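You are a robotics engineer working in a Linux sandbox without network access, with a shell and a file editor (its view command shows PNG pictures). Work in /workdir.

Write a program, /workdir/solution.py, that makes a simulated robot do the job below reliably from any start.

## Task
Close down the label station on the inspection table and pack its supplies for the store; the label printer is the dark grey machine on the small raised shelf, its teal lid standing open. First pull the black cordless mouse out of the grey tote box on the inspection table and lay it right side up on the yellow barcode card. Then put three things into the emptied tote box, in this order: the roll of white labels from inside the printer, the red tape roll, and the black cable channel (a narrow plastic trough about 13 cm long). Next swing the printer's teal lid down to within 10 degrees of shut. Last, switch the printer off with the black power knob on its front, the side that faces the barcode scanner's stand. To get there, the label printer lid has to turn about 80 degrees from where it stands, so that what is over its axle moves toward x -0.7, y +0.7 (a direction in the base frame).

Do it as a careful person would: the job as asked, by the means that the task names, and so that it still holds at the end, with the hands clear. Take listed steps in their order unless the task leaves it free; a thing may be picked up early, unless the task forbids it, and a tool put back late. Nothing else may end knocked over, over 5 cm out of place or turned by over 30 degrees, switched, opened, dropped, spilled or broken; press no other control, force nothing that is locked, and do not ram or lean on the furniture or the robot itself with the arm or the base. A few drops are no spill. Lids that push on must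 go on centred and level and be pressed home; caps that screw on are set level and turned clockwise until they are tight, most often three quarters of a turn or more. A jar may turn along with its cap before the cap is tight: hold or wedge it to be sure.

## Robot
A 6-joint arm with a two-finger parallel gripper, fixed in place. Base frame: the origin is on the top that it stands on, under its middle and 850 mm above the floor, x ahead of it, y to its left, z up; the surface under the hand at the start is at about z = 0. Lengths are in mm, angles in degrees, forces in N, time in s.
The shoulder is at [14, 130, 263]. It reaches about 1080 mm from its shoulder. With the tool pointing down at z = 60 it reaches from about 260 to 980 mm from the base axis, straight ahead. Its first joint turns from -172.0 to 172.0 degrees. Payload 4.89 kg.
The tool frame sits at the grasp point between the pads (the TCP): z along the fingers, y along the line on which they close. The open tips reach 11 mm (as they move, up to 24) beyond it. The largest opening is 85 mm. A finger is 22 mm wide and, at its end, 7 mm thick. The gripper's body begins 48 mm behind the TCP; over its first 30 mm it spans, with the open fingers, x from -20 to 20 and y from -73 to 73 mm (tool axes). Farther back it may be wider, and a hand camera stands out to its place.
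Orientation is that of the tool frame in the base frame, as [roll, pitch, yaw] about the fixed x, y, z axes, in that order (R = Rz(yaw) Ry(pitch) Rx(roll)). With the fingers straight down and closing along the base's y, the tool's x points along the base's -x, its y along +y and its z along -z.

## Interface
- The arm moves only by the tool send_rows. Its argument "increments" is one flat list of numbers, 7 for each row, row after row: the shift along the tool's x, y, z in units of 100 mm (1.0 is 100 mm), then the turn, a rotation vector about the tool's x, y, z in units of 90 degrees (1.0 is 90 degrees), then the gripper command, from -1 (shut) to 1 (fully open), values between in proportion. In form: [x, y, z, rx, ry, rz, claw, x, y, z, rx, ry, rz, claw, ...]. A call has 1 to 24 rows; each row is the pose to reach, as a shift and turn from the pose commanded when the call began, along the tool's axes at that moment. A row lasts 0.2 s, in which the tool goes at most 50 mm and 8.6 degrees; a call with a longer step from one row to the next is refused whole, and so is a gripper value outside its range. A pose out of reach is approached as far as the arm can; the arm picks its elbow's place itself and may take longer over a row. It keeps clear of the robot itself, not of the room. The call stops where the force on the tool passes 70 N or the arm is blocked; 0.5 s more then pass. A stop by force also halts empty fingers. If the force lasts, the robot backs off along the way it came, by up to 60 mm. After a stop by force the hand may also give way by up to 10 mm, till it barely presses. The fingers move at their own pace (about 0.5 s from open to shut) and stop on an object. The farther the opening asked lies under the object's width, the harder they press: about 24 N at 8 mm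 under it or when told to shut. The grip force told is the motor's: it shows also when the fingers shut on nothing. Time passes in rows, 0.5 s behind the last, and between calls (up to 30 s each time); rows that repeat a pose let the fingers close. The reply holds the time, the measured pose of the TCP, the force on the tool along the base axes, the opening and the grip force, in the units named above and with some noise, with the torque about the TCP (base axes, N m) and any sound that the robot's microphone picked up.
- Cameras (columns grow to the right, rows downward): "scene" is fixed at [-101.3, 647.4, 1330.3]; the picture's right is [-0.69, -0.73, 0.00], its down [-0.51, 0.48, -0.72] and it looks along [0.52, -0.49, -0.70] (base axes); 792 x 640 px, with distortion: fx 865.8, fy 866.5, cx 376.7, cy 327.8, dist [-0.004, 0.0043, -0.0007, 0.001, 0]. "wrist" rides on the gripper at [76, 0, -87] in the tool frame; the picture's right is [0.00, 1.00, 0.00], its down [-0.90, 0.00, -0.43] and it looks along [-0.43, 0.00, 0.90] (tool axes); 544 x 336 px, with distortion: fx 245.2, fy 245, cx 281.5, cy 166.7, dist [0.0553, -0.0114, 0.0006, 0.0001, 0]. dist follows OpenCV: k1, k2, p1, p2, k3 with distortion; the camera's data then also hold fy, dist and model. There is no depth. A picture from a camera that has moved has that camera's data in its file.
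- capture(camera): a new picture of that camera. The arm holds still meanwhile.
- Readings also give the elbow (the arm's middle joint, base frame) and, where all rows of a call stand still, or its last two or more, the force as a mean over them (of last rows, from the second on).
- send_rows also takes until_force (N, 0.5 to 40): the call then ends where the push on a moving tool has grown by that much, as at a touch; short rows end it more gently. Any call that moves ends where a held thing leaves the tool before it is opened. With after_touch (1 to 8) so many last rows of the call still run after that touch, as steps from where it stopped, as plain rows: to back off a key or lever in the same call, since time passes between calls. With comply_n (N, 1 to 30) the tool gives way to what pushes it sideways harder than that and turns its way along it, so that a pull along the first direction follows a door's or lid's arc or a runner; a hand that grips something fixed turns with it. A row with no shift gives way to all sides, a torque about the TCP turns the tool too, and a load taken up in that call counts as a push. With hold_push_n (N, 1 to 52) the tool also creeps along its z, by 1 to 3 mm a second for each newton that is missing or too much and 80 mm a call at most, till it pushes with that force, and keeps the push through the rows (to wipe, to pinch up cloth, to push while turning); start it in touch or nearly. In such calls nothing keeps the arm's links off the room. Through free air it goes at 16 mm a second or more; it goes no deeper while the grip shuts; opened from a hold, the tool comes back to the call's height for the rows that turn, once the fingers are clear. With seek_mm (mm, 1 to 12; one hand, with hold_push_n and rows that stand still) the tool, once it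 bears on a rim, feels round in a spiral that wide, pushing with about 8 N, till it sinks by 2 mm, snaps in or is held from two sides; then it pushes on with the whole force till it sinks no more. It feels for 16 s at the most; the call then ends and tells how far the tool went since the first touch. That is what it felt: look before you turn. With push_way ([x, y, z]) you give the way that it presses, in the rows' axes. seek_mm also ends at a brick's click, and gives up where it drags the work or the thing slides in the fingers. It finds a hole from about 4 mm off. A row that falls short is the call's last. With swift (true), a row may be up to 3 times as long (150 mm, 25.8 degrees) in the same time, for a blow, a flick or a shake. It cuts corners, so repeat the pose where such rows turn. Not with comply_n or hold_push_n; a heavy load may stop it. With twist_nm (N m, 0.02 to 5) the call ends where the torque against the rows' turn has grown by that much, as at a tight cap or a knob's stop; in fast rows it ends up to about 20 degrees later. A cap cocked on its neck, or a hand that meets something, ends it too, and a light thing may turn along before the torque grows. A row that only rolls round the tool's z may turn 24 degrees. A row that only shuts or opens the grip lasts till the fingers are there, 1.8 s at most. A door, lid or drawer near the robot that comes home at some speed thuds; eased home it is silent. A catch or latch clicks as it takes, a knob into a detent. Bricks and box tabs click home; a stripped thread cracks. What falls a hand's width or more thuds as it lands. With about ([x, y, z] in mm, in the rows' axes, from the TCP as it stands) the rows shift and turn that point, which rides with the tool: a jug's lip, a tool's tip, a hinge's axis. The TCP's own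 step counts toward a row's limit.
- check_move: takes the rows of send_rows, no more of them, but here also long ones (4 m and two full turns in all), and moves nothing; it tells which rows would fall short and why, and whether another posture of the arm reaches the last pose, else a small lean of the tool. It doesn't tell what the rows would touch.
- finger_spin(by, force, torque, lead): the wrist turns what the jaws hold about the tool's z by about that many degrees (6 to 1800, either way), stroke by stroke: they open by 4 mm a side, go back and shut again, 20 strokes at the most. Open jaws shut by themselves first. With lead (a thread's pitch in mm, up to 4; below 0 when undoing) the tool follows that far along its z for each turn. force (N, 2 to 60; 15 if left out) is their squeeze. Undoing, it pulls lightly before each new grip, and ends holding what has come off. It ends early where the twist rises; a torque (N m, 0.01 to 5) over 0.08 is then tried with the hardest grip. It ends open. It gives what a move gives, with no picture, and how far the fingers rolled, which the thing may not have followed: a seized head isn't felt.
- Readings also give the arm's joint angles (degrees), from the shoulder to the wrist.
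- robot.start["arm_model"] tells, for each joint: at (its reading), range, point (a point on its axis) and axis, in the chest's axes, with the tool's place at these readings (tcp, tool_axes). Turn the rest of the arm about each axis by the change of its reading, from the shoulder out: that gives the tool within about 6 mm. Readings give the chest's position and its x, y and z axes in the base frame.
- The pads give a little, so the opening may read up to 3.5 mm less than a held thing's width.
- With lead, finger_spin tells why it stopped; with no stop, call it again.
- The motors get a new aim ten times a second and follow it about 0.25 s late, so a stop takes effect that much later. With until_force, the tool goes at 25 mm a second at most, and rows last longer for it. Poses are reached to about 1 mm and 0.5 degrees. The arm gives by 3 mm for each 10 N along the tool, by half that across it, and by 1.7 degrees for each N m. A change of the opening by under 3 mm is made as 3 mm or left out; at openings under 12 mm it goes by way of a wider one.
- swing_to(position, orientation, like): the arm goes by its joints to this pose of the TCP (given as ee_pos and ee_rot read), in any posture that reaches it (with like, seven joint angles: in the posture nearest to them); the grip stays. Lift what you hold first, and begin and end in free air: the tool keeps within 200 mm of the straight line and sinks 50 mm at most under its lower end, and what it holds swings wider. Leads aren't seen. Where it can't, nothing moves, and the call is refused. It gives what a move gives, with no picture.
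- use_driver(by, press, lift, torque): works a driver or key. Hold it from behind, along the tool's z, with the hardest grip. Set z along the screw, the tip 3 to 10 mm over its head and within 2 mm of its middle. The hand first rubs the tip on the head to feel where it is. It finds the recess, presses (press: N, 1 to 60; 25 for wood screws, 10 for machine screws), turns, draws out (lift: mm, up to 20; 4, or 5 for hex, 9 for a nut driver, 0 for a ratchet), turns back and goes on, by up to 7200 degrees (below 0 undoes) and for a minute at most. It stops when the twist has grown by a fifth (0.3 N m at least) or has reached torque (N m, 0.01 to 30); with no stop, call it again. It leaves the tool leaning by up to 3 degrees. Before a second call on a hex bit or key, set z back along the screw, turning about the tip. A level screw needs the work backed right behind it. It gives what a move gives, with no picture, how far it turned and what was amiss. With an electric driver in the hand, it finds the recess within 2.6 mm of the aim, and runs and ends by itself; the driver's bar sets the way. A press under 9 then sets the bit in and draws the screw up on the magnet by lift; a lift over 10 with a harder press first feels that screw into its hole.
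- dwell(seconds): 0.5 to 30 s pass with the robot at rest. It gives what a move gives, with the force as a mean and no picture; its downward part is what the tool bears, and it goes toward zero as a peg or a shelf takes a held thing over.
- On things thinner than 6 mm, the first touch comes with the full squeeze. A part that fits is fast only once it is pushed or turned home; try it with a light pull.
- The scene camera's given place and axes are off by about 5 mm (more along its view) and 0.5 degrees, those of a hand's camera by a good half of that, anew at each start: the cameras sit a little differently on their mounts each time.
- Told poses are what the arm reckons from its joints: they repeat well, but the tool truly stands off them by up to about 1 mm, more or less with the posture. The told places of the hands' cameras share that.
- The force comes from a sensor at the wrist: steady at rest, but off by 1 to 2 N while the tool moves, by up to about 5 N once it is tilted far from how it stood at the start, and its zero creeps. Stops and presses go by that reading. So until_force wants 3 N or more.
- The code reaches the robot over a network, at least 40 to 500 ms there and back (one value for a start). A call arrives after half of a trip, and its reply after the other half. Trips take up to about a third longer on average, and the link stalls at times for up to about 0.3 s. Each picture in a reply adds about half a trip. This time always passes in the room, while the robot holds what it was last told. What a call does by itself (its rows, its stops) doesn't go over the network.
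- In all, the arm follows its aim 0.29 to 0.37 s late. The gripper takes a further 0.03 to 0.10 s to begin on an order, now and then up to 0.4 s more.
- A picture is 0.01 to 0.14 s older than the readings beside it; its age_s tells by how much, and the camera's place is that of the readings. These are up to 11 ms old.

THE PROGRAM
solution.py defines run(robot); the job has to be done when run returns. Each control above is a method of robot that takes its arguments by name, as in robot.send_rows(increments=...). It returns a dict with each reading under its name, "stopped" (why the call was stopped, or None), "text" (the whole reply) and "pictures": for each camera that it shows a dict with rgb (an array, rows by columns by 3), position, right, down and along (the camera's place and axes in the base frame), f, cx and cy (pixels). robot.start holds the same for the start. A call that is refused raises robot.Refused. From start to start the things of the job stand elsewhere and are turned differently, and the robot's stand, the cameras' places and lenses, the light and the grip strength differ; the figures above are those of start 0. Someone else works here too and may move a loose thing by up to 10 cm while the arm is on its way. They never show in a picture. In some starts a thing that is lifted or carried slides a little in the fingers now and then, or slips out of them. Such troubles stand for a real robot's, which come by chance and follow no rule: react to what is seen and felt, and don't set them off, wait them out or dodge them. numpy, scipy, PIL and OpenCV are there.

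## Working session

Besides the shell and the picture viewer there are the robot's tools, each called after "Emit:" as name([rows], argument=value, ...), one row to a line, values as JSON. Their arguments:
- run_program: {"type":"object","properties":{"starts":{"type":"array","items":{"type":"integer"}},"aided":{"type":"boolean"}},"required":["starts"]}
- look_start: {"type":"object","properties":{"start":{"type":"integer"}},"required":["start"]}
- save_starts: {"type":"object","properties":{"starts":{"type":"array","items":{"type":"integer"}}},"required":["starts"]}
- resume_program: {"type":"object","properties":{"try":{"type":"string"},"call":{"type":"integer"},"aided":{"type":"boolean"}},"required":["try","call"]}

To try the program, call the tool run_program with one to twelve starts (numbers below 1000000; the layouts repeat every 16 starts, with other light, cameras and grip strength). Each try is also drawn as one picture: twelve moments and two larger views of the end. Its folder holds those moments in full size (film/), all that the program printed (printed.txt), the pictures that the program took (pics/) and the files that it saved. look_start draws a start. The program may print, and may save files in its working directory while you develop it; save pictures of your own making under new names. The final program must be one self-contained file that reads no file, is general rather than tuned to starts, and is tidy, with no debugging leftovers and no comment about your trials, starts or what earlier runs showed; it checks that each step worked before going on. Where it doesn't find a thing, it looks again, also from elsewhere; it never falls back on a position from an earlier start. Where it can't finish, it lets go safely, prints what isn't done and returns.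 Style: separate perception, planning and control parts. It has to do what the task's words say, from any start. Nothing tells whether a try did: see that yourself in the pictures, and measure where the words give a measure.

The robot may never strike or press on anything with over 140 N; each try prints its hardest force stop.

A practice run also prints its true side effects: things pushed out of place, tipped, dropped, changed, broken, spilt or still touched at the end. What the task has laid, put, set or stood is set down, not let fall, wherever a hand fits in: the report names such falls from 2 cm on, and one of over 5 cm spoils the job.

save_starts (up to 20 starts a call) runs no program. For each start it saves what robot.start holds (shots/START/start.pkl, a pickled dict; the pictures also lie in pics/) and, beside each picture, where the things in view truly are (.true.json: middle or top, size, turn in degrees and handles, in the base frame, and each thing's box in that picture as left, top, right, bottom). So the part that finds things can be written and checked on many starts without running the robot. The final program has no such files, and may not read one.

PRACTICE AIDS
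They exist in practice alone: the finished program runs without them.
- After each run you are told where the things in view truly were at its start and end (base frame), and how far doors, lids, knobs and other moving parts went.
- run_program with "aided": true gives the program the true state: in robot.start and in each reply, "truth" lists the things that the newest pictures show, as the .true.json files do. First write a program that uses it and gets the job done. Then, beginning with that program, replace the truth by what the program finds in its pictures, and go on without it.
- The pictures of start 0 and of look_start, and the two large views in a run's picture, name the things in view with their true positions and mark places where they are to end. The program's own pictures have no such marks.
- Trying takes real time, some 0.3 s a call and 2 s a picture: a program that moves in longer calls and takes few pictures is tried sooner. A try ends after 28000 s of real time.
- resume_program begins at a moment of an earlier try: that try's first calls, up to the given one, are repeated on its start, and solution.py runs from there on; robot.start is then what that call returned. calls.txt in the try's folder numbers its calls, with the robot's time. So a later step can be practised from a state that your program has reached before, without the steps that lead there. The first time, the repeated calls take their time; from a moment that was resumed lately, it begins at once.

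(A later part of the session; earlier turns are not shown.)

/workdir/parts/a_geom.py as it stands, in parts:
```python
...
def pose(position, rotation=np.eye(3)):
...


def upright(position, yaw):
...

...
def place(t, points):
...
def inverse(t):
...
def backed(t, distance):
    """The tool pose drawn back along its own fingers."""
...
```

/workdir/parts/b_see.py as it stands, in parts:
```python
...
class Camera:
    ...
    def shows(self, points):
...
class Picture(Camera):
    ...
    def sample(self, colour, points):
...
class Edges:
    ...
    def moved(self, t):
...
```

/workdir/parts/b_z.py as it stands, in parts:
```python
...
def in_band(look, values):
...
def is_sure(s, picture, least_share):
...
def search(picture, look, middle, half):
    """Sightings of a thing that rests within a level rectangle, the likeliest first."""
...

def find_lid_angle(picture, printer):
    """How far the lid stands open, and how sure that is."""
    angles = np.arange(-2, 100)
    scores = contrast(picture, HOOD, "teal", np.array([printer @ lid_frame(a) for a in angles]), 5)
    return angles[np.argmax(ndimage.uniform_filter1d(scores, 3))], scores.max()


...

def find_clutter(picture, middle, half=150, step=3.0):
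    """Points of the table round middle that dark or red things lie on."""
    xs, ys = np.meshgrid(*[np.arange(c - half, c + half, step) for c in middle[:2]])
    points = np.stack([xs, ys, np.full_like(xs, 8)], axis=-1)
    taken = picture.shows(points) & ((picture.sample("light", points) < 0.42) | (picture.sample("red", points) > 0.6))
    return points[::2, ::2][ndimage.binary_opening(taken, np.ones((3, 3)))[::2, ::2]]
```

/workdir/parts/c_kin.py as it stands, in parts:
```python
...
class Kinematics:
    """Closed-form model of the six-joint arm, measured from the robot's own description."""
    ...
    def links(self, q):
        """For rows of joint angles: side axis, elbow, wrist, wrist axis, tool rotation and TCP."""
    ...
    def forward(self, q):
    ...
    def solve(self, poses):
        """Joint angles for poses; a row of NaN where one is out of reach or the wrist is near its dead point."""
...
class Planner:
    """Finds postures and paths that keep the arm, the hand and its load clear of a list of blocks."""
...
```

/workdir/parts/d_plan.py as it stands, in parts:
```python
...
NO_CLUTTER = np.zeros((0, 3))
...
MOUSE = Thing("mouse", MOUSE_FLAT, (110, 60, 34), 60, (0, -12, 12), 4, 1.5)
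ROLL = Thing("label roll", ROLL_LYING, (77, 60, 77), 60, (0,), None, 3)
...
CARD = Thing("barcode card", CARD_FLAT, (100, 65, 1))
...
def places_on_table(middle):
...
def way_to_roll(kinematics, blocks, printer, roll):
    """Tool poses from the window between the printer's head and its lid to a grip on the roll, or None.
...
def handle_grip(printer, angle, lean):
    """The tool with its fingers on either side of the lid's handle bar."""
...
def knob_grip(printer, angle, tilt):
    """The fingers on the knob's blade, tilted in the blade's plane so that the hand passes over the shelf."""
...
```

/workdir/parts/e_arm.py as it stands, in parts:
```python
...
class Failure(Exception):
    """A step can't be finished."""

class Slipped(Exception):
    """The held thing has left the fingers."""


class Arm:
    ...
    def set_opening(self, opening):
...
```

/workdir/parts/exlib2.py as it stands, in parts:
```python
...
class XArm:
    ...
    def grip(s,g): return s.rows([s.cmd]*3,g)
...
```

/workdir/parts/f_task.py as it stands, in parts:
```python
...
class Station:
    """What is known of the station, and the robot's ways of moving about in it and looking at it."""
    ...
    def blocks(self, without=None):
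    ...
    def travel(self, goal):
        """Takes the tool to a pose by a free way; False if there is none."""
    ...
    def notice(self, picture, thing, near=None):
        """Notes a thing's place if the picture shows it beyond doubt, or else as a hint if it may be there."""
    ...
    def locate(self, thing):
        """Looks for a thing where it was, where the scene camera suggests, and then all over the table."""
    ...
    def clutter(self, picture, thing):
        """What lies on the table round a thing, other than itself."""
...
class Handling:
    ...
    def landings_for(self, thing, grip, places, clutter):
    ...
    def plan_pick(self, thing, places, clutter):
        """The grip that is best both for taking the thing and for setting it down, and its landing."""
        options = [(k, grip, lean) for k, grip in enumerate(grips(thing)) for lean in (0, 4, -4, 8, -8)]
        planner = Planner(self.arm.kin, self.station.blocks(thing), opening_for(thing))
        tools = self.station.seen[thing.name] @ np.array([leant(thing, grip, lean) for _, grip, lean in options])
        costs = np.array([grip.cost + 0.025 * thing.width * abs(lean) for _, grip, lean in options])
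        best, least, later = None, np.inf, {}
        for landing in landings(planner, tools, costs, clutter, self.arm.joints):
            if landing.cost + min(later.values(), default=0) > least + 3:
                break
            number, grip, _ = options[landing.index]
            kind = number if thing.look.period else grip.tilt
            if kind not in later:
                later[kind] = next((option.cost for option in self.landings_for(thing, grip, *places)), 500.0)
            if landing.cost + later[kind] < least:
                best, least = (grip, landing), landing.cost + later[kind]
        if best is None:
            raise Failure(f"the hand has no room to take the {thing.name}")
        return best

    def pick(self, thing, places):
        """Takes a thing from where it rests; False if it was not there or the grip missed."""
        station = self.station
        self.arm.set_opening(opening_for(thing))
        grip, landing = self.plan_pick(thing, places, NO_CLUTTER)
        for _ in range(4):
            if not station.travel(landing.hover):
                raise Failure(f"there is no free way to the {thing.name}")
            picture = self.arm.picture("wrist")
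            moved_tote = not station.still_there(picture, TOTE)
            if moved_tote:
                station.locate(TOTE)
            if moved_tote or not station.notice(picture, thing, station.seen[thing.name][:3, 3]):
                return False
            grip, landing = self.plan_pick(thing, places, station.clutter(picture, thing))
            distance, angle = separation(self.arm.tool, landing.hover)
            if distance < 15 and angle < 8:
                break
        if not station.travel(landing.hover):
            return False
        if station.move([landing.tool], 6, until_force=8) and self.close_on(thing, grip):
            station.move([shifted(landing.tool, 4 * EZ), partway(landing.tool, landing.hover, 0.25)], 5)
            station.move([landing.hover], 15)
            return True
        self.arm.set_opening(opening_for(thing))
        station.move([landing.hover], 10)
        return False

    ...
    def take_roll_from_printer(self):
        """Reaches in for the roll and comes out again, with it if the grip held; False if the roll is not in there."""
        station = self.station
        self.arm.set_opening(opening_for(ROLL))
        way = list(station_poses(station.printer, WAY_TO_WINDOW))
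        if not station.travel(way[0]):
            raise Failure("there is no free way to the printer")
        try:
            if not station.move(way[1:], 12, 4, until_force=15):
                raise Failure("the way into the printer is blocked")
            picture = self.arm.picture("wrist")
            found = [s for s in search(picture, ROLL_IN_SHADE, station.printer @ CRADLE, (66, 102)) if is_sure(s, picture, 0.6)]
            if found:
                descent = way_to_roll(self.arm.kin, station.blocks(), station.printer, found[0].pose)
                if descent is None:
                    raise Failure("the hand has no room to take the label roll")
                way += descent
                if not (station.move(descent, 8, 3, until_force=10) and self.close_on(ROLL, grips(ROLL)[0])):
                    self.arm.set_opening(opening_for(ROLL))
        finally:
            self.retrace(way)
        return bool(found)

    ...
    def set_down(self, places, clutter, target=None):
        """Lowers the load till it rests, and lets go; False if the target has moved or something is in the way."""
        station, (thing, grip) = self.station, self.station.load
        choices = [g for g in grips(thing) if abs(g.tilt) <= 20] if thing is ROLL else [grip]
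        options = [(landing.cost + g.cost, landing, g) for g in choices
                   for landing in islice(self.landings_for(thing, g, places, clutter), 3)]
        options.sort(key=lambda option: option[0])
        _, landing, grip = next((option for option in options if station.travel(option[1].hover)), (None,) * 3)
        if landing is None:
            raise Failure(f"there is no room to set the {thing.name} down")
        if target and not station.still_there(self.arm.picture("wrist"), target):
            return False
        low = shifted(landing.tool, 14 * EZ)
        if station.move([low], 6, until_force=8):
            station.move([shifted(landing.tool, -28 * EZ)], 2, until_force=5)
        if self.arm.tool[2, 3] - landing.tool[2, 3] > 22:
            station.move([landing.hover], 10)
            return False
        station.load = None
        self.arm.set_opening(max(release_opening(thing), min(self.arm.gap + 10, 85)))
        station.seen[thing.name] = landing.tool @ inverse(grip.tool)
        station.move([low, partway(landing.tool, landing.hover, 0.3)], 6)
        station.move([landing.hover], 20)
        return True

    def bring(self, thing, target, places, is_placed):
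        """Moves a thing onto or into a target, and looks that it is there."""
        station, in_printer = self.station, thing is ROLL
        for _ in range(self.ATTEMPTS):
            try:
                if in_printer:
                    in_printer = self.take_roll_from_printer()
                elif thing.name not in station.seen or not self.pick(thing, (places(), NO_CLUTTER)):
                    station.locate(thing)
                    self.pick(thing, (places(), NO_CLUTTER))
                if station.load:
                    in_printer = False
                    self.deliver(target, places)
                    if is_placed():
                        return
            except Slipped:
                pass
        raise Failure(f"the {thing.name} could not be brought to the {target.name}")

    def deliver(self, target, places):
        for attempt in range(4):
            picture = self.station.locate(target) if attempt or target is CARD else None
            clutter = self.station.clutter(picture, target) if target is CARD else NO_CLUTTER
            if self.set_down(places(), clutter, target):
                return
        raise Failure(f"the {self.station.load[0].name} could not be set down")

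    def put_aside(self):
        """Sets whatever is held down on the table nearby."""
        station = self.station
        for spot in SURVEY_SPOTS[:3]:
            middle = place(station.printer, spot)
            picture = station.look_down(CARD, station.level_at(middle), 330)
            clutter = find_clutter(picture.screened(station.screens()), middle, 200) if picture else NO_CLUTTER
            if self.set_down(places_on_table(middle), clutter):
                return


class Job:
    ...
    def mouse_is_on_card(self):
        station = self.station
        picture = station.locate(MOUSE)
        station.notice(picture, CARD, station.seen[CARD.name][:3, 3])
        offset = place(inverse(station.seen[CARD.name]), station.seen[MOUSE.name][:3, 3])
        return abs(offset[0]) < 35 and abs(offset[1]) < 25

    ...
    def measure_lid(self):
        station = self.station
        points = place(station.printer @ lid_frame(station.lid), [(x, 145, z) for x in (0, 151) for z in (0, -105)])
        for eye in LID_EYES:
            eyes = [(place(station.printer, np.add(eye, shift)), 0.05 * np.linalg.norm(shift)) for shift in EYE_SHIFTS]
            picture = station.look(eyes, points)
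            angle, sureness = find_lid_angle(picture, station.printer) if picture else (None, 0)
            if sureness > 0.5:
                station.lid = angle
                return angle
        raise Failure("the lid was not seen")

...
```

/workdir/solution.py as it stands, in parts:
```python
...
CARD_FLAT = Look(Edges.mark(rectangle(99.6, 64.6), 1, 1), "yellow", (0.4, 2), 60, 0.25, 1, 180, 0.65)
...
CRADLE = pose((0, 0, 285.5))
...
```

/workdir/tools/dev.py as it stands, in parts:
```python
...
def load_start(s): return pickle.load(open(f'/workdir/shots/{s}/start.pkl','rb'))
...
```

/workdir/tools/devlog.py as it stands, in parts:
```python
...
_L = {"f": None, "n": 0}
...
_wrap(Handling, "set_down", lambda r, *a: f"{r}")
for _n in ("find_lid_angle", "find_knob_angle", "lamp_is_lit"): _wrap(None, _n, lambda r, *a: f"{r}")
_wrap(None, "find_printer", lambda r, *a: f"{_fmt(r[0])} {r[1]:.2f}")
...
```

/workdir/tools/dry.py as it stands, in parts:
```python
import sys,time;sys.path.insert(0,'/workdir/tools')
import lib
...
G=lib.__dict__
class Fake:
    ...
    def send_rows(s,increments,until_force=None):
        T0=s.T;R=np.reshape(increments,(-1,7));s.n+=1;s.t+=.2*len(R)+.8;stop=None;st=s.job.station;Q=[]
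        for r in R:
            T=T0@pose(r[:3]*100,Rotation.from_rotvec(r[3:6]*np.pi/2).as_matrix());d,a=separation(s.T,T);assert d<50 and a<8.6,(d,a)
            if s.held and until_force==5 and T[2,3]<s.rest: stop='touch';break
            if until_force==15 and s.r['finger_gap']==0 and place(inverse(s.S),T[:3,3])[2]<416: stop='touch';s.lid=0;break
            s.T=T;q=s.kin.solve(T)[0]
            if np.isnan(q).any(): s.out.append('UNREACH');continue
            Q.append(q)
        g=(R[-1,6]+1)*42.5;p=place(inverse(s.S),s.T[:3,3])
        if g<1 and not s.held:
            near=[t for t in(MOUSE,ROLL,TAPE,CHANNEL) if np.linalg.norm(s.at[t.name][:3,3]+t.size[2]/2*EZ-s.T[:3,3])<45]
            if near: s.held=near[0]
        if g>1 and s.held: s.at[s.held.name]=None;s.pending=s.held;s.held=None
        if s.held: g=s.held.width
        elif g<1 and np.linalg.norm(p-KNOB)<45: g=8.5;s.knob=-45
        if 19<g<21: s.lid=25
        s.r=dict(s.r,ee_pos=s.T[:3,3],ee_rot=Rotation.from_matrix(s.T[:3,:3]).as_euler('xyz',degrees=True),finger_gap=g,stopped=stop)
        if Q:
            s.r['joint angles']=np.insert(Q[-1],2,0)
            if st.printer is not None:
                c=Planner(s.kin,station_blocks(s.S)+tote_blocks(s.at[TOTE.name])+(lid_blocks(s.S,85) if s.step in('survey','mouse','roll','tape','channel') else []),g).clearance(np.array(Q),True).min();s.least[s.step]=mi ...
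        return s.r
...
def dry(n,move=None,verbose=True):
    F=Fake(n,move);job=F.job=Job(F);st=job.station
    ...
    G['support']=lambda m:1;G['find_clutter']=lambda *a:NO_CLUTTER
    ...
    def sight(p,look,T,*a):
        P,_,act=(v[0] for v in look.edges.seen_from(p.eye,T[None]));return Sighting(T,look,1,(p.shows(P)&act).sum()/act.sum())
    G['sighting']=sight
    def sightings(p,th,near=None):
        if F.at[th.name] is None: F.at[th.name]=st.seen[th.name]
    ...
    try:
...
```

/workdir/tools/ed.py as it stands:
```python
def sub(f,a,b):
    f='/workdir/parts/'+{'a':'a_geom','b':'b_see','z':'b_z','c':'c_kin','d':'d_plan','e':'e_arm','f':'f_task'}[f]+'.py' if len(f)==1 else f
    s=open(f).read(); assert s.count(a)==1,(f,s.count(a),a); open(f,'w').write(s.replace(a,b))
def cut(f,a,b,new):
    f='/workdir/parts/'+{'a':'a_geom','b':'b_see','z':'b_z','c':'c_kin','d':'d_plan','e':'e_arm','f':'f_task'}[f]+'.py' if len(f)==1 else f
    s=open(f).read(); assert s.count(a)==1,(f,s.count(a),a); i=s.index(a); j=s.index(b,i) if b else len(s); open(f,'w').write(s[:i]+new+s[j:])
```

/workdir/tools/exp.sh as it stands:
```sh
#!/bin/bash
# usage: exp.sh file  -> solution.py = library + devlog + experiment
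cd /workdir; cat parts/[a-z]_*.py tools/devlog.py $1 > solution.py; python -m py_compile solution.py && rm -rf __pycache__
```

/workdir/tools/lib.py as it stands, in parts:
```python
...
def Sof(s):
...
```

```bash
cd /workdir; python - <<'E'
import sys;sys.path.insert(0,'/workdir/tools')
from ed import *
sub('z','def find_lid_angle','''def find_roll_in_printer(picture, printer):
    """The pose of the label roll on the printer's deck, or None."""
    for s in search(picture, ROLL_IN_SHADE, printer @ CRADLE, (60, 102)):
        if is_sure(s, picture, 0.6) and place(inverse(printer), s.pose[:3, 3])[0] < 64:
            return s.pose
    return None


def find_lid_angle''')
sub('z','def find_clutter','''def stray_yellow(picture, card, step=2.0):
    """The area round a card's supposed place, but outside it, that is as yellow as the card."""
    xs, ys = np.meshgrid(*[np.arange(-130, 131, step)] * 2)
    points = place(card, np.stack([xs, ys, 0 * xs], axis=-1))
    yellow = picture.shows(points) & in_band(CARD_FLAT, picture.sample("yellow", points))
    return np.sum(yellow & ((np.abs(xs) > 58) | (np.abs(ys) > 40))) * step ** 2


def find_clutter''')
sub('f','''            picture = self.arm.picture("wrist")
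            found = [s for s in search(picture, ROLL_IN_SHADE, station.printer @ CRADLE, (66, 102)) if is_sure(s, picture, 0.6)]
            if found:
                descent = way_to_roll(self.arm.kin, station.blocks(), station.printer, found[0].pose)''','''            roll = find_roll_in_printer(self.arm.picture("wrist"), station.printer)
            if roll is not None:
                descent = way_to_roll(self.arm.kin, station.blocks(), station.printer, roll)''')
sub('f','return bool(found)','return roll is not None')
cut('f','    def bring(self','    def put_aside','''    def bring(self, thing, target, places, is_placed):
        """Moves a thing onto or into a target, and looks that it is there."""
        station, in_printer, trouble = self.station, thing is ROLL, "it kept being lost"
        for _ in range(self.ATTEMPTS):
            try:
                if in_printer:
                    in_printer = self.take_roll_from_printer()
                elif thing.name not in station.seen or not self.pick(thing, places()):
                    station.locate(thing)
                    self.pick(thing, places())
                if station.load:
                    in_printer = False
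                    if self.deliver(target, places) and is_placed():
                        return
            except Slipped:
                pass
            except NoRoom as lack:
                trouble = lack
                if not in_printer and is_placed():
                    return
        raise Failure(f"the {thing.name} could not be brought to the {target.name} ({trouble})")

    def deliver(self, target, places):
        """Sets the load down on its target; or else aside, to be taken with a better grip."""
        station = self.station
        for attempt in range(3):
            picture = station.locate(target) if attempt or target is CARD else None
            if self.set_down(places(), station.clutter(picture, target) if target is CARD else NO_CLUTTER, target):
                return True
        self.put_aside()
        return False

''')
sub('f','''            if self.set_down(places_on_table(middle), clutter):
                return
''','''            if self.set_down(places_on_table(middle), clutter):
                return
        raise Failure(f"there is no room to set the {station.load[0].name} down")
''')
sub('f','''        if landing is None:
            raise Failure(f"there is no room to set the {thing.name} down")
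        if target and not''','''        if landing is None or target and not''')
sub('f','False if the target has moved or something is in the way."""','False if there is no room or the target has moved."""')
sub('f','''later[kind] = next((option.cost for option in self.landings_for(thing, grip, *places)), 500.0)''','''later[kind] = next((option.cost for option in self.landings_for(thing, grip, places, NO_CLUTTER)), 500.0)''')
sub('f','''            raise Failure(f"the hand has no room to take the {thing.name}")''','''            raise NoRoom("the hand has no room to take it")''')
sub('f','''raise Failure("the hand has no room to take the label roll")''','''raise NoRoom("the hand has no room to take it")''')
sub('f','''                raise Failure(f"there is no free way to the {thing.name}")''','''                raise NoRoom("there is no free way to it")''')
sub('e','''class Slipped(Exception):''','''class NoRoom(Failure):
    """A thing can't be taken where it is believed to be."""


class Slipped(Exception):''')
sub('f','''        station.notice(picture, CARD, station.seen[CARD.name][:3, 3])
        offset = place(inverse(station.seen[CARD.name]), station.seen[MOUSE.name][:3, 3])
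        return abs(offset[0]) < 35 and abs(offset[1]) < 25''','''        offset = place(inverse(station.seen[CARD.name]), station.seen[MOUSE.name][:3, 3])
        return abs(offset[0]) < 35 and abs(offset[1]) < 25 and stray_yellow(picture, station.seen[CARD.name]) < 400''')
sub('f','if sureness > 0.5:\n                station.lid','if sureness > 0.4:\n                station.lid')
sub('tools/devlog.py','("find_lid_angle",','("stray_yellow", "find_lid_angle",')
sub('tools/dry.py',"    G['sighting']=sight\n","    G['sighting']=sight;G['stray_yellow']=lambda *a:0;G['find_roll_in_printer']=lambda p,S:F.at[ROLL.name]\n")
sub('tools/dry.py',"if until_force==15 and s.r['finger_gap']==0","if until_force==15 and s.step=='lid' and s.r['finger_gap']==0")
E
export OMP_NUM_THREADS=1; (timeout 560 python tools/dry.py 0 13 2 3 4 5 6 7 > /tmp/d1.txt 2>&1 &  timeout 560 python tools/dry.py 8 1 9 10 11 12 14 15 > /tmp/d2.txt 2>&1; wait); cat /tmp/d1.txt /tmp/d2.txt
```

```text
0 mouse t10 l0 c2>(0,-0,180)c19 | roll>(84,0,180)c19 | red t t10 l0 c1>(-84,-10,-0)c14 | cable t-10 l-4 c9>(-12,10,90)c7 | UNREACH | UNREACH | UNREACH | UNREACH | UNREACH | UNREACH | UNREACH | UNREACH | UNREACH | UNREACH | UNREACH | UNREACH | UNREACH | UNREACH | UNREACH | UNREACH | UNREACH | UNREACH | UNREACH | UNREACH | UNREACH [24, 14, 6, 15, 12, 10, 13, 28] 124 329 34s
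13 mouse t10 l0 c2>(0,-0,-180)c19 | roll>(84,0,180)c19 | red t t-20 l0 c4>(-84,10,60)c15 | cable t0 l-8 c12>(0,0,60)c9 | UNREACH | UNREACH | UNREACH | UNREACH | UNREACH | UNREACH | UNREACH | UNREACH | UNREACH | UNREACH | UNREACH | UNREACH | UNREACH | UNREACH | UNREACH | UNREACH | UNREACH | UNREACH | UNREACH | UNREACH | UNREACH [23, 14, 7, 15, 11, 10, 13, 25] 124 315 49s
2 mouse t10 l0 c2>(7,-10,135)c7 | roll>(84,0,-180)c19 | red t t20 l0 c3>(-78,-10,90)c14 | cable t10 l0 c7>(6,-10,120)c7 | UNREACH | UNREACH | UNREACH | UNREACH | UNREACH | UNREACH | UNREACH | UNREACH | UNREACH | UNREACH | UNREACH | UNREACH | UNREACH | UNREACH | UNREACH | UNREACH | UNREACH | UNREACH | UNREACH | UNREACH | UNREACH | UNREACH | UNREACH [18, 7, 6, 14, 9, 10, 13, 29] 124 312 54s
3 mouse t10 l0 c2>(-0,-0,0)c19 | roll>(84,0,180)c19 | red t t-20 l0 c4>(-78,30,-0)c12 | cable t-10 l0 c7>(-18,-10,90)c7 | UNREACH | UNREACH | UNREACH | UNREACH | UNREACH | UNREACH | UNREACH | UNREACH | UNREACH | UNREACH | UNREACH | UNREACH | UNREACH | UNREACH | UNREACH | UNREACH | UNREACH | UNREACH | UNREACH | UNREACH | UNREACH [23, 13, 6, 12, 11, 10, 13, 28] 123 308 43s
4 mouse t10 l0 c2>(-0,0,180)c19 | roll>(84,0,180)c19 | red t t-10 l0 c2>(-84,10,30)c15 | cable t-10 l0 c7>(-12,10,-90)c7 | UNREACH | UNREACH | UNREACH | UNREACH | UNREACH | UNREACH | UNREACH | UNREACH | UNREACH | UNREACH | UNREACH | UNREACH | UNREACH | UNREACH | UNREACH | UNREACH | UNREACH | UNREACH | UNREACH | UNREACH | UNREACH [22, 14, 7, 15, 11, 10, 13, 25] 123 309 45s
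5 mouse t10 l0 c2>(-0,-0,180)c19 | roll>(84,0,180)c19 | red t t10 l0 c1>(-84,10,30)c14 | cable t-10 l0 c7>(-12,10,-90)c7 | UNREACH | UNREACH | UNREACH | UNREACH | UNREACH | UNREACH | UNREACH | UNREACH | UNREACH | UNREACH | UNREACH | UNREACH | UNREACH | UNREACH | UNREACH | UNREACH | UNREACH | UNREACH | UNREACH | UNREACH | UNREACH | UNREACH | UNREACH [30, 14, 6, 15, 12, 10, 13, 26] 126 326 44s
6 mouse t10 l0 c2>(0,5,-0)c14 | roll>(84,0,180)c19 | red t t-20 l0 c4>(-84,10,60)c15 | cable t-10 l0 c7>(-6,-10,-120)c10 | UNREACH | UNREACH | UNREACH | UNREACH | UNREACH | UNREACH | UNREACH | UNREACH | UNREACH | UNREACH | UNREACH | UNREACH | UNREACH | UNREACH | UNREACH | UNREACH | UNREACH | UNREACH | UNREACH | UNREACH | UNREACH [28, 14, 7, 15, 10, 10, 13, 24] 123 313 30s
7 mouse t10 l0 c2>(0,-0,-0)c19 | roll>(84,0,180)c19 | red t t0 l0 c0>(-66,0,60)c13 | cable t0 l0 c5>(335,-45,90)c15 | cable t0 l0 c5>(335,-45,90)c15 | cable t0 l0 c5>(335,-45,90)c15 | cable t0 l0 c5>(335,-45,90)c15 | cable t0 l0 c5>(335,-45,90)c15 | cable t0 l0 c5>(335,-45,90)c15 | FAIL channel the cable channel could not be brought to the tote box (it kept being lost) [18, 14, 3, 13, 14] 193 471 166s
8 mouse t10 l0 c2>(7,-5,30)c9 | roll>(84,0,180)c19 | red t t-10 l0 c1>(-84,10,-0)c15 | cable t0 l8 c12>(0,-0,-120)c8 | UNREACH | UNREACH | UNREACH | UNREACH | UNREACH | UNREACH | UNREACH | UNREACH | UNREACH | UNREACH | UNREACH | UNREACH | UNREACH | UNREACH | UNREACH | UNREACH | UNREACH | UNREACH | UNREACH | UNREACH | UNREACH | UNREACH | UNREACH [25, 9, 6, 15, 11, 10, 13, 27] 125 326 42s
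1 mouse t10 l0 c2>(-0,0,-180)c19 | roll>(84,0,180)c19 | red t t10 l0 c1>(-84,-10,0)c14 | cable t10 l0 c8>(6,-10,120)c8 | UNREACH | UNREACH | UNREACH | UNREACH | UNREACH | UNREACH | UNREACH | UNREACH | UNREACH | UNREACH | UNREACH | UNREACH | UNREACH | UNREACH | UNREACH | UNREACH | UNREACH | UNREACH | UNREACH | UNREACH | UNREACH | UNREACH | UNREACH [31, 14, 5, 14, 8, 10, 13, 36] 123 312 47s
9 mouse t10 l0 c2>(14,-5,165)c9 | roll>(84,0,-180)c19 | red t t10 l0 c1>(-84,-10,-30)c14 | cable t-10 l0 c7>(-12,-10,-90)c7 | UNREACH | UNREACH | UNREACH | UNREACH | UNREACH | UNREACH | UNREACH | UNREACH | UNREACH | UNREACH | UNREACH | UNREACH | UNREACH | UNREACH | UNREACH | UNREACH | UNREACH | UNREACH | UNREACH | UNREACH | UNREACH [32, 9, 7, 15, 12, 10, 13, 29] 120 297 58s
10 mouse t10 l0 c2>(0,-0,180)c19 | roll>(84,0,180)c19 | red t t-10 l0 c1>(-84,10,60)c15 | cable t10 l0 c7>(-6,-10,60)c10 | UNREACH | UNREACH | UNREACH | UNREACH | UNREACH | UNREACH | UNREACH | UNREACH | UNREACH | UNREACH | UNREACH | UNREACH | UNREACH | UNREACH | UNREACH | UNREACH | UNREACH | UNREACH | UNREACH | UNREACH | UNREACH [23, 13, 6, 15, 15, 10, 13, 28] 124 310 65s
11 mouse t10 l0 c2>(21,-15,180)c9 | roll>(84,0,180)c19 | red t t-10 l0 c2>(-84,-10,60)c15 | cable t-10 l0 c7>(-12,-10,90)c7 | UNREACH | UNREACH | UNREACH | UNREACH | UNREACH | UNREACH | UNREACH | UNREACH | UNREACH | UNREACH | UNREACH | UNREACH | UNREACH | UNREACH | UNREACH | UNREACH | UNREACH | UNREACH | UNREACH | UNREACH | UNREACH | UNREACH | UNREACH | UNREACH [26, 11, 4, 15, 12, 10, 13, 37] 123 317 55s
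12 mouse t10 l0 c2>(-0,-0,0)c19 | roll>(84,0,180)c19 | red t t-10 l0 c1>(-84,10,60)c15 | cable t0 l0 c5>(0,0,60)c9 | UNREACH | UNREACH | UNREACH | UNREACH | UNREACH | UNREACH | UNREACH | UNREACH | UNREACH | UNREACH | UNREACH | UNREACH | UNREACH | UNREACH | UNREACH | UNREACH | UNREACH | UNREACH | UNREACH | UNREACH | UNREACH [22, 14, 7, 15, 14, 10, 13, 25] 125 321 47s
14 mouse t10 l0 c2>(-0,0,0)c19 | roll>(84,0,180)c19 | red t t-20 l0 c4>(-84,10,60)c15 | cable t0 l0 c5>(0,-0,60)c9 | UNREACH | UNREACH | UNREACH | UNREACH | UNREACH | UNREACH | UNREACH | UNREACH | UNREACH | UNREACH | UNREACH | UNREACH | UNREACH | UNREACH | UNREACH | UNREACH | UNREACH | UNREACH | UNREACH | UNREACH | UNREACH | UNREACH | UNREACH [24, 14, 6, 15, 14, 10, 13, 29] 122 313 50s
15 mouse t10 l0 c2>(-0,0,-180)c19 | roll>(84,0,180)c19 | red t t-10 l0 c1>(-84,10,60)c15 | cable t0 l0 c5>(0,0,60)c9 | UNREACH | UNREACH | UNREACH | UNREACH | UNREACH | UNREACH | UNREACH | UNREACH | UNREACH | UNREACH | UNREACH | UNREACH | UNREACH | UNREACH | UNREACH | UNREACH | UNREACH | UNREACH | UNREACH | UNREACH | UNREACH [22, 14, 7, 15, 14, 10, 13, 24] 126 315 62s
```

```bash
cd /workdir; python - <<'E'
import sys,pickle,re;sys.path.insert(0,'/workdir/tools')
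from lib import *
from why import why
kin=Kinematics(dev.load_start(1));kin.limits[4]=(10,170)
good=[];bad=[]
for f in ('010','011'):
  for qs,t in pickle.load(open(f'runs/{f}_start33/checks.pkl','rb')):
    m=re.search(r'\(row (\d+): ([^;]*); short by ([\d.]+) mm and ([\d.]+)',t)
    if m:
        k=int(m[1])-1;good+=list(qs[:k])
        if float(m[4])<20 and 'meet' in m[2]: bad.append(qs[k])
    else: good+=list(qs)
good,bad=np.array(good),np.array(bad)
def d(q):
    side,elbow,wrist,axis,R,tcp=kin.links(q);H=Planner(kin,[],60).hand
    return (np.linalg.norm(tcp[:,None]+H[:,:3]@R.transpose(0,2,1)-wrist[:,None],axis=2)-H[:,3]).min(axis=1)
b=bad[bad[:,4]>140];print('bad',np.c_[b[:,3:],d(b)].round().astype(int).tolist())
g=good[good[:,4]>145];print('good',np.c_[g[:,3:],d(g)].round().astype(int)[np.argsort(-g[:,4])][:30].tolist())
for n in (1,7,13):
    S=Sof(n);kin=Kinematics(dev.load_start(n));kin.limits[4]=(10,170);print(n,place(inverse(S),kin.origin).round())
    for lean in (25,32): print(' lid',lean,kin.solve([handle_grip(S,a,lean) for a in (85,60,40,25)])[:,3:].round().tolist())
    print(' knob',kin.solve([knob_grip(S,a,38) for a in (45,0,-20,-45)]+[backed(knob_grip(S,-45,38),60)])[:,3:].round().tolist())
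E
```

```text
bad [[181, 148, -119, 68], [26, 153, -92, 70], [87, 148, -111, 70], [164, 147, -106, 74], [37, 153, 44, 62], [187, 149, 51, 66], [138, 147, -107, 73], [168, 147, -110, 72], [94, 148, 55, 67], [130, 149, 33, 71]]
good [[168, 159, 18, 60], [83, 157, -43, 24], [170, 157, 10, 52], [62, 156, -63, 48], [172, 155, 14, 61], [92, 155, -47, 29], [172, 154, 1, 45], [73, 154, -65, 50], [174, 153, 5, 53], [217, 153, -156, 74], [101, 153, -51, 33], [175, 152, -8, 38], [173, 152, 26, 72], [66, 152, 30, 70], [84, 152, -67, 53], [50, 152, 33, 69], [215, 152, -151, 71], [177, 152, -4, 45], [40, 151, -92, 73], [174, 151, -33, 24], [111, 151, -55, 38], [79, 150, 18, 77], [95, 150, -69, 56], [177, 150, -17, 33], [175, 150, 13, 71], [63, 150, 22, 77], [62, 150, -96, 73], [27, 150, -147, 70], [213, 150, -145, 70], [72, 150, 11, 69]]
1 [-500. -615.  263.]
 lid 25 [[120.0, 88.0, -58.0], [141.0, 98.0, -58.0], [161.0, 107.0, -60.0], [178.0, 113.0, -64.0]]
 lid 32 [[127.0, 81.0, -59.0], [147.0, 90.0, -60.0], [167.0, 98.0, -62.0], [184.0, 104.0, -66.0]]
 knob [[218.0, 115.0, 65.0], [168.0, 135.0, 51.0], [146.0, 144.0, 50.0], [113.0, 153.0, 54.0], [98.0, 152.0, 63.0]]
7 [-500. -665.  263.]
 lid 25 [[116.0, 90.0, -55.0], [138.0, 100.0, -55.0], [158.0, 109.0, -58.0], [175.0, 116.0, -62.0]]
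 lid 32 [[124.0, 83.0, -57.0], [145.0, 93.0, -57.0], [165.0, 101.0, -60.0], [181.0, 107.0, -65.0]]
 knob [[212.0, 118.0, 67.0], [162.0, 136.0, 54.0], [139.0, 144.0, 53.0], [105.0, 153.0, 57.0], [91.0, 151.0, 66.0]]
13 [-568. -522.  263.]
 lid 25 [[121.0, 82.0, -66.0], [142.0, 89.0, -65.0], [164.0, 97.0, -67.0], [182.0, 102.0, -70.0]]
 lid 32 [[126.0, 74.0, -67.0], [147.0, 81.0, -67.0], [169.0, 87.0, -69.0], [187.0, 92.0, -72.0]]
 knob [[226.0, 101.0, 57.0], [183.0, 128.0, 38.0], [166.0, 140.0, 33.0], [143.0, 154.0, 32.0], [125.0, 154.0, 44.0]]
```

```bash
cd /workdir; cat > /tmp/e4.py <<'E'

def run(robot):
    import re
    _L["f"] = open("log.txt", "w")
    st = Station(robot); arm = st.arm; kin = arm.kin; st.printer = upright((560, 615, 0), 0); arm.set_opening(9)
    for c6, q6s in ((40, (-30, 0, 20, 35, 50, 65, 80, 110)), (-100, (-150, -120, -90, -60))):
        st.travel(kin.forward(np.array([0, 5, 95, 125, 120, c6]))[0]); print("q6", q6s)
        for q4 in (60, 90, 105, 120, 135, 150, 180):
            res = []
            for q6 in q6s:
                qs = list(np.linspace(arm.joints, [0, 5, 95, q4, 138, q6], 7)[1:]) + [[0, 5, 95, q4, a, q6] for a in np.arange(139.5, 166, 1.5)]
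                rows = []
                for step in (inverse(arm.tool) @ t for t in kin.forward(np.array(qs))):
                    rows += [*step[:3, 3] / 100, *Rotation.from_matrix(step[:3, :3]).as_rotvec(degrees=True) / 90, 9 / 42.5 - 1]
                m = re.search(r"\(row (\d+):", robot.check_move(increments=[float(v) for v in rows])["text"])
                res.append(round(float(qs[int(m[1]) - 1][4])) if m else 999)
            print(q4, res)
E
tools/exp.sh /tmp/e4.py
```

```text
(no output)
```

Emit:
resume_program(try="007_start33", call=3)

```text
start 33: the program ran to its end; ended at 31 s after 88 calls; force stops 0; side effects: none; picture: runs/012_start33/film.png
truly, at the start (base frame, mm): cordless mouse middle [300.0, 330.0, 21.0], turned 180.0 degrees; route card middle [404.0, 6.0, 0.0], turned -108.0 degrees; label roll middle [560.0, 615.0, 324.0], turned -90.0 degrees; order 4107 tote box top [300.0, 330.0, 4.0], turned 180.0 degrees; tape roll middle [596.0, 212.0, 10.0], turned -55.0 degrees; cable channel middle [674.0, 374.0, 12.0], turned 119.0 degrees; label printer lid middle [597.0, 615.0, 493.0], turned to 85.0 degrees (shut 0.0, open 85.0); label printer power switch middle [398.0, 545.0, 240.0], turned to 90.0 degrees (shut 0.0, open 90.0)
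truly, at the end (base frame, mm): cordless mouse middle [300.0, 330.0, 21.0], turned 180.0 degrees; route card middle [404.0, 6.0, 0.0], turned -108.0 degrees; label roll middle [560.0, 615.0, 324.0], turned -90.0 degrees; order 4107 tote box top [300.0, 330.0, 4.0], turned 180.0 degrees; tape roll middle [596.0, 212.0, 10.0], turned -55.0 degrees; cable channel middle [674.0, 374.0, 12.0], turned 119.0 degrees; label printer lid middle [597.0, 615.0, 493.0], turned to 85.0 degrees (shut 0.0, open 85.0); label printer power switch middle [398.0, 545.0, 240.0], turned to 90.0 degrees (shut 0.0, open 90.0)
truly, parts that move: label printer lid turns from 0 (shut) to 85 (open) degrees: 85 at the start, 85 to 85 on the way, 85 at the end; label printer power switch turns from 0 (shut) to 90 (open) degrees: 90 at the start, 90 to 90 on the way, 90 at the end; label printer print button slides from 0 (shut) to 5 (open) mm: -0 at the start, -0 to -0 on the way, -0 at the end
q6 (-30, 0, 20, 35, 50, 65, 80, 110)
60 [999, 999, 999, 999, 999, 999, 999, 999]
90 [999, 999, 999, 999, 164, 164, 164, 999]
105 [999, 999, 999, 999, 164, 164, 162, 999]
120 [999, 999, 999, 999, 162, 162, 162, 999]
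135 [999, 999, 999, 999, 164, 162, 162, 999]
150 [999, 999, 999, 999, 999, 162, 162, 999]
180 [999, 999, 999, 999, 999, 999, 999, 999]
q6 (-150, -120, -90, -60)
60 [999, 999, 999, 999]
90 [999, 164, 165, 999]
105 [999, 162, 164, 999]
120 [999, 162, 164, 999]
135 [999, 162, 162, 999]
150 [999, 162, 164, 999]
180 [999, 999, 999, 999]
```

```bash
cd /workdir; ls; ls parts tools; wc -l parts/*; cat tools/build.sh; cat tools/dry.py
```

```text
parts
pics
runs
shots
solution.py
start0
tools
view
parts:
a_geom.py
b_see.py
b_z.py
c_kin.py
d_plan.py
e_arm.py
ex1.py
ex2.py
ex3.py
exlib2.py
explore_lib.py
f_task.py

tools:
build.sh
dev.py
devlog.py
dry.py
ed.py
exp.sh
fake.py
kin.py
lib.py
mont.py
pics.py
why.py
   93 parts/a_geom.py
  257 parts/b_see.py
  147 parts/b_z.py
  244 parts/c_kin.py
  266 parts/d_plan.py
   91 parts/e_arm.py
   30 parts/ex1.py
   40 parts/ex2.py
   19 parts/ex3.py
   58 parts/exlib2.py
   43 parts/explore_lib.py
  516 parts/f_task.py
 1804 total
#!/bin/bash
cd /workdir; cat parts/[a-z]_*.py > solution.py; [ "$1" = final ] || cat tools/devlog.py >> solution.py; python -m py_compile solution.py && rm -rf __pycache__; wc -l solution.py
import sys,time;sys.path.insert(0,'/workdir/tools')
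import lib
from lib import *
G=lib.__dict__
class Fake:
    class Refused(Exception): pass
    def __init__(s,n,move=None):
        s.start=dev.load_start(n);s.kin=Kinematics(s.start);s.r=dict(s.start);s.S=Sof(n);s.n=0;s.t=0
        s.at={MOUSE.name:tpose(n,'cordless mouse'),CARD.name:tpose(n,'route card'),TAPE.name:tpose(n,'tape roll'),CHANNEL.name:tpose(n,'cable channel'),TOTE.name:s.S@pose((-260,-285,0)),ROLL.name:s.S@CRADLE}
        if move: move(s)
        s.T=pose(s.r['ee_pos'],Rotation.from_euler('xyz',s.r['ee_rot'],degrees=True).as_matrix());s.held=None;s.lid=85;s.knob=45;s.out=[];s.least={}
    def send_rows(s,increments,until_force=None):
        T0=s.T;R=np.reshape(increments,(-1,7));s.n+=1;s.t+=.2*len(R)+.8;stop=None;st=s.job.station;Q=[]
        for r in R:
            T=T0@pose(r[:3]*100,Rotation.from_rotvec(r[3:6]*np.pi/2).as_matrix());d,a=separation(s.T,T);assert d<50 and a<8.6,(d,a)
            if s.held and until_force==5 and T[2,3]<s.rest: stop='touch';break
            if until_force==15 and s.step=='lid' and s.r['finger_gap']==0 and place(inverse(s.S),T[:3,3])[2]<416: stop='touch';s.lid=0;break
            s.T=T;q=s.kin.solve(T)[0]
            if np.isnan(q).any(): s.out.append('UNREACH');continue
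            Q.append(q)
        g=(R[-1,6]+1)*42.5;p=place(inverse(s.S),s.T[:3,3])
        if g<1 and not s.held:
            near=[t for t in(MOUSE,ROLL,TAPE,CHANNEL) if np.linalg.norm(s.at[t.name][:3,3]+t.size[2]/2*EZ-s.T[:3,3])<45]
            if near: s.held=near[0]
        if g>1 and s.held: s.at[s.held.name]=None;s.pending=s.held;s.held=None
        if s.held: g=s.held.width
        elif g<1 and np.linalg.norm(p-KNOB)<45: g=8.5;s.knob=-45
        if 19<g<21: s.lid=25
        s.r=dict(s.r,ee_pos=s.T[:3,3],ee_rot=Rotation.from_matrix(s.T[:3,:3]).as_euler('xyz',degrees=True),finger_gap=g,stopped=stop)
        if Q:
            s.r['joint angles']=np.insert(Q[-1],2,0)
            if st.printer is not None:
                c=Planner(s.kin,station_blocks(s.S)+tote_blocks(s.at[TOTE.name])+(lid_blocks(s.S,85) if s.step in('survey','mouse','roll','tape','channel') else []),g).clearance(np.array(Q),True).min();s.least[s.step]=min(s.least.get(s.step,99),round(c))
        return s.r
    def capture(s,camera):
        s.n+=1;d=dict(s.start['pictures'][camera])
        if camera=='wrist': C=s.T@s.job.arm.told_mount;d.update(position=C[:3,3],right=C[:3,0],down=C[:3,1],along=C[:3,2])
        return dict(s.r,pictures={camera:d})
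def dry(n,move=None,verbose=True):
    F=Fake(n,move);job=F.job=Job(F);st=job.station
    G['find_printer']=lambda p:(F.S,1);G['find_lid_angle']=lambda p,S:(F.lid,1);G['find_knob_angle']=lambda p,S:(F.knob,1);G['lamp_is_lit']=lambda p,S:F.knob>0
    G['support']=lambda m:1;G['find_clutter']=lambda *a:NO_CLUTTER
    st.refit_printer=lambda p:st.panel_pictures.append(p) if F.step=='survey' else None
    def sight(p,look,T,*a):
        P,_,act=(v[0] for v in look.edges.seen_from(p.eye,T[None]));return Sighting(T,look,1,(p.shows(P)&act).sum()/act.sum())
    G['sighting']=sight;G['stray_yellow']=lambda *a:0;G['find_roll_in_printer']=lambda p,S:F.at[ROLL.name]
    def sightings(p,th,near=None):
        if F.at[th.name] is None: F.at[th.name]=st.seen[th.name]
        return [sight(p.screened(st.screens(th)),th.look,F.at[th.name])]
    st.sightings=sightings
    H=job.handling;pp=H.plan_pick;lf=H.landings_for;mv=st.move
    def plan(th,*a):
        r=pp(th,*a);F.pick=f'{th.name[:5]} t{r[0].tilt} l{np.degrees(np.arcsin(r[1].tool[2,1])):.0f} c{r[1].cost:.0f}';return r
    H.plan_pick=plan
    def move(poses,*a,**k):
        if k.get('until_force')==5:
            F.rest=poses[0][2,3]+27;T=shifted(poses[0],28*EZ);tg=F.at[CARD.name if F.held is MOUSE else TOTE.name]
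            e=inverse(tg)@T@inverse(st.load[1].tool);c=Planner(F.kin,st.blocks(),release_opening(F.held),load_balls(*st.load) if F.held is not ROLL else np.zeros((0,4))).path_clearance([T],True)
            F.out.append(f"{F.pick if F.held is not ROLL else 'roll'}>({e[0,3]:.0f},{e[1,3]:.0f},{yaw_of(e):.0f})c{c:.0f}")
        return mv(poses,*a,**k)
    st.move=move;t0=time.time()
    try:
        for F.step,f in(('survey',job.survey),('mouse',job.lay_mouse_on_card),('roll',lambda:job.pack(ROLL)),('tape',lambda:job.pack(TAPE)),('channel',lambda:job.pack(CHANNEL)),('lid',job.shut_lid),('knob',job.switch_off),('end',job.withdraw)): f()
    except Failure as e: F.out.append(f'FAIL {F.step} {e}')
    print(n,' | '.join(F.out),list(F.least.values()),F.n,round(F.t),f'{time.time()-t0:.0f}s',flush=True)
if __name__=='__main__':
    for n in sys.argv[1:]: dry(int(n))
```

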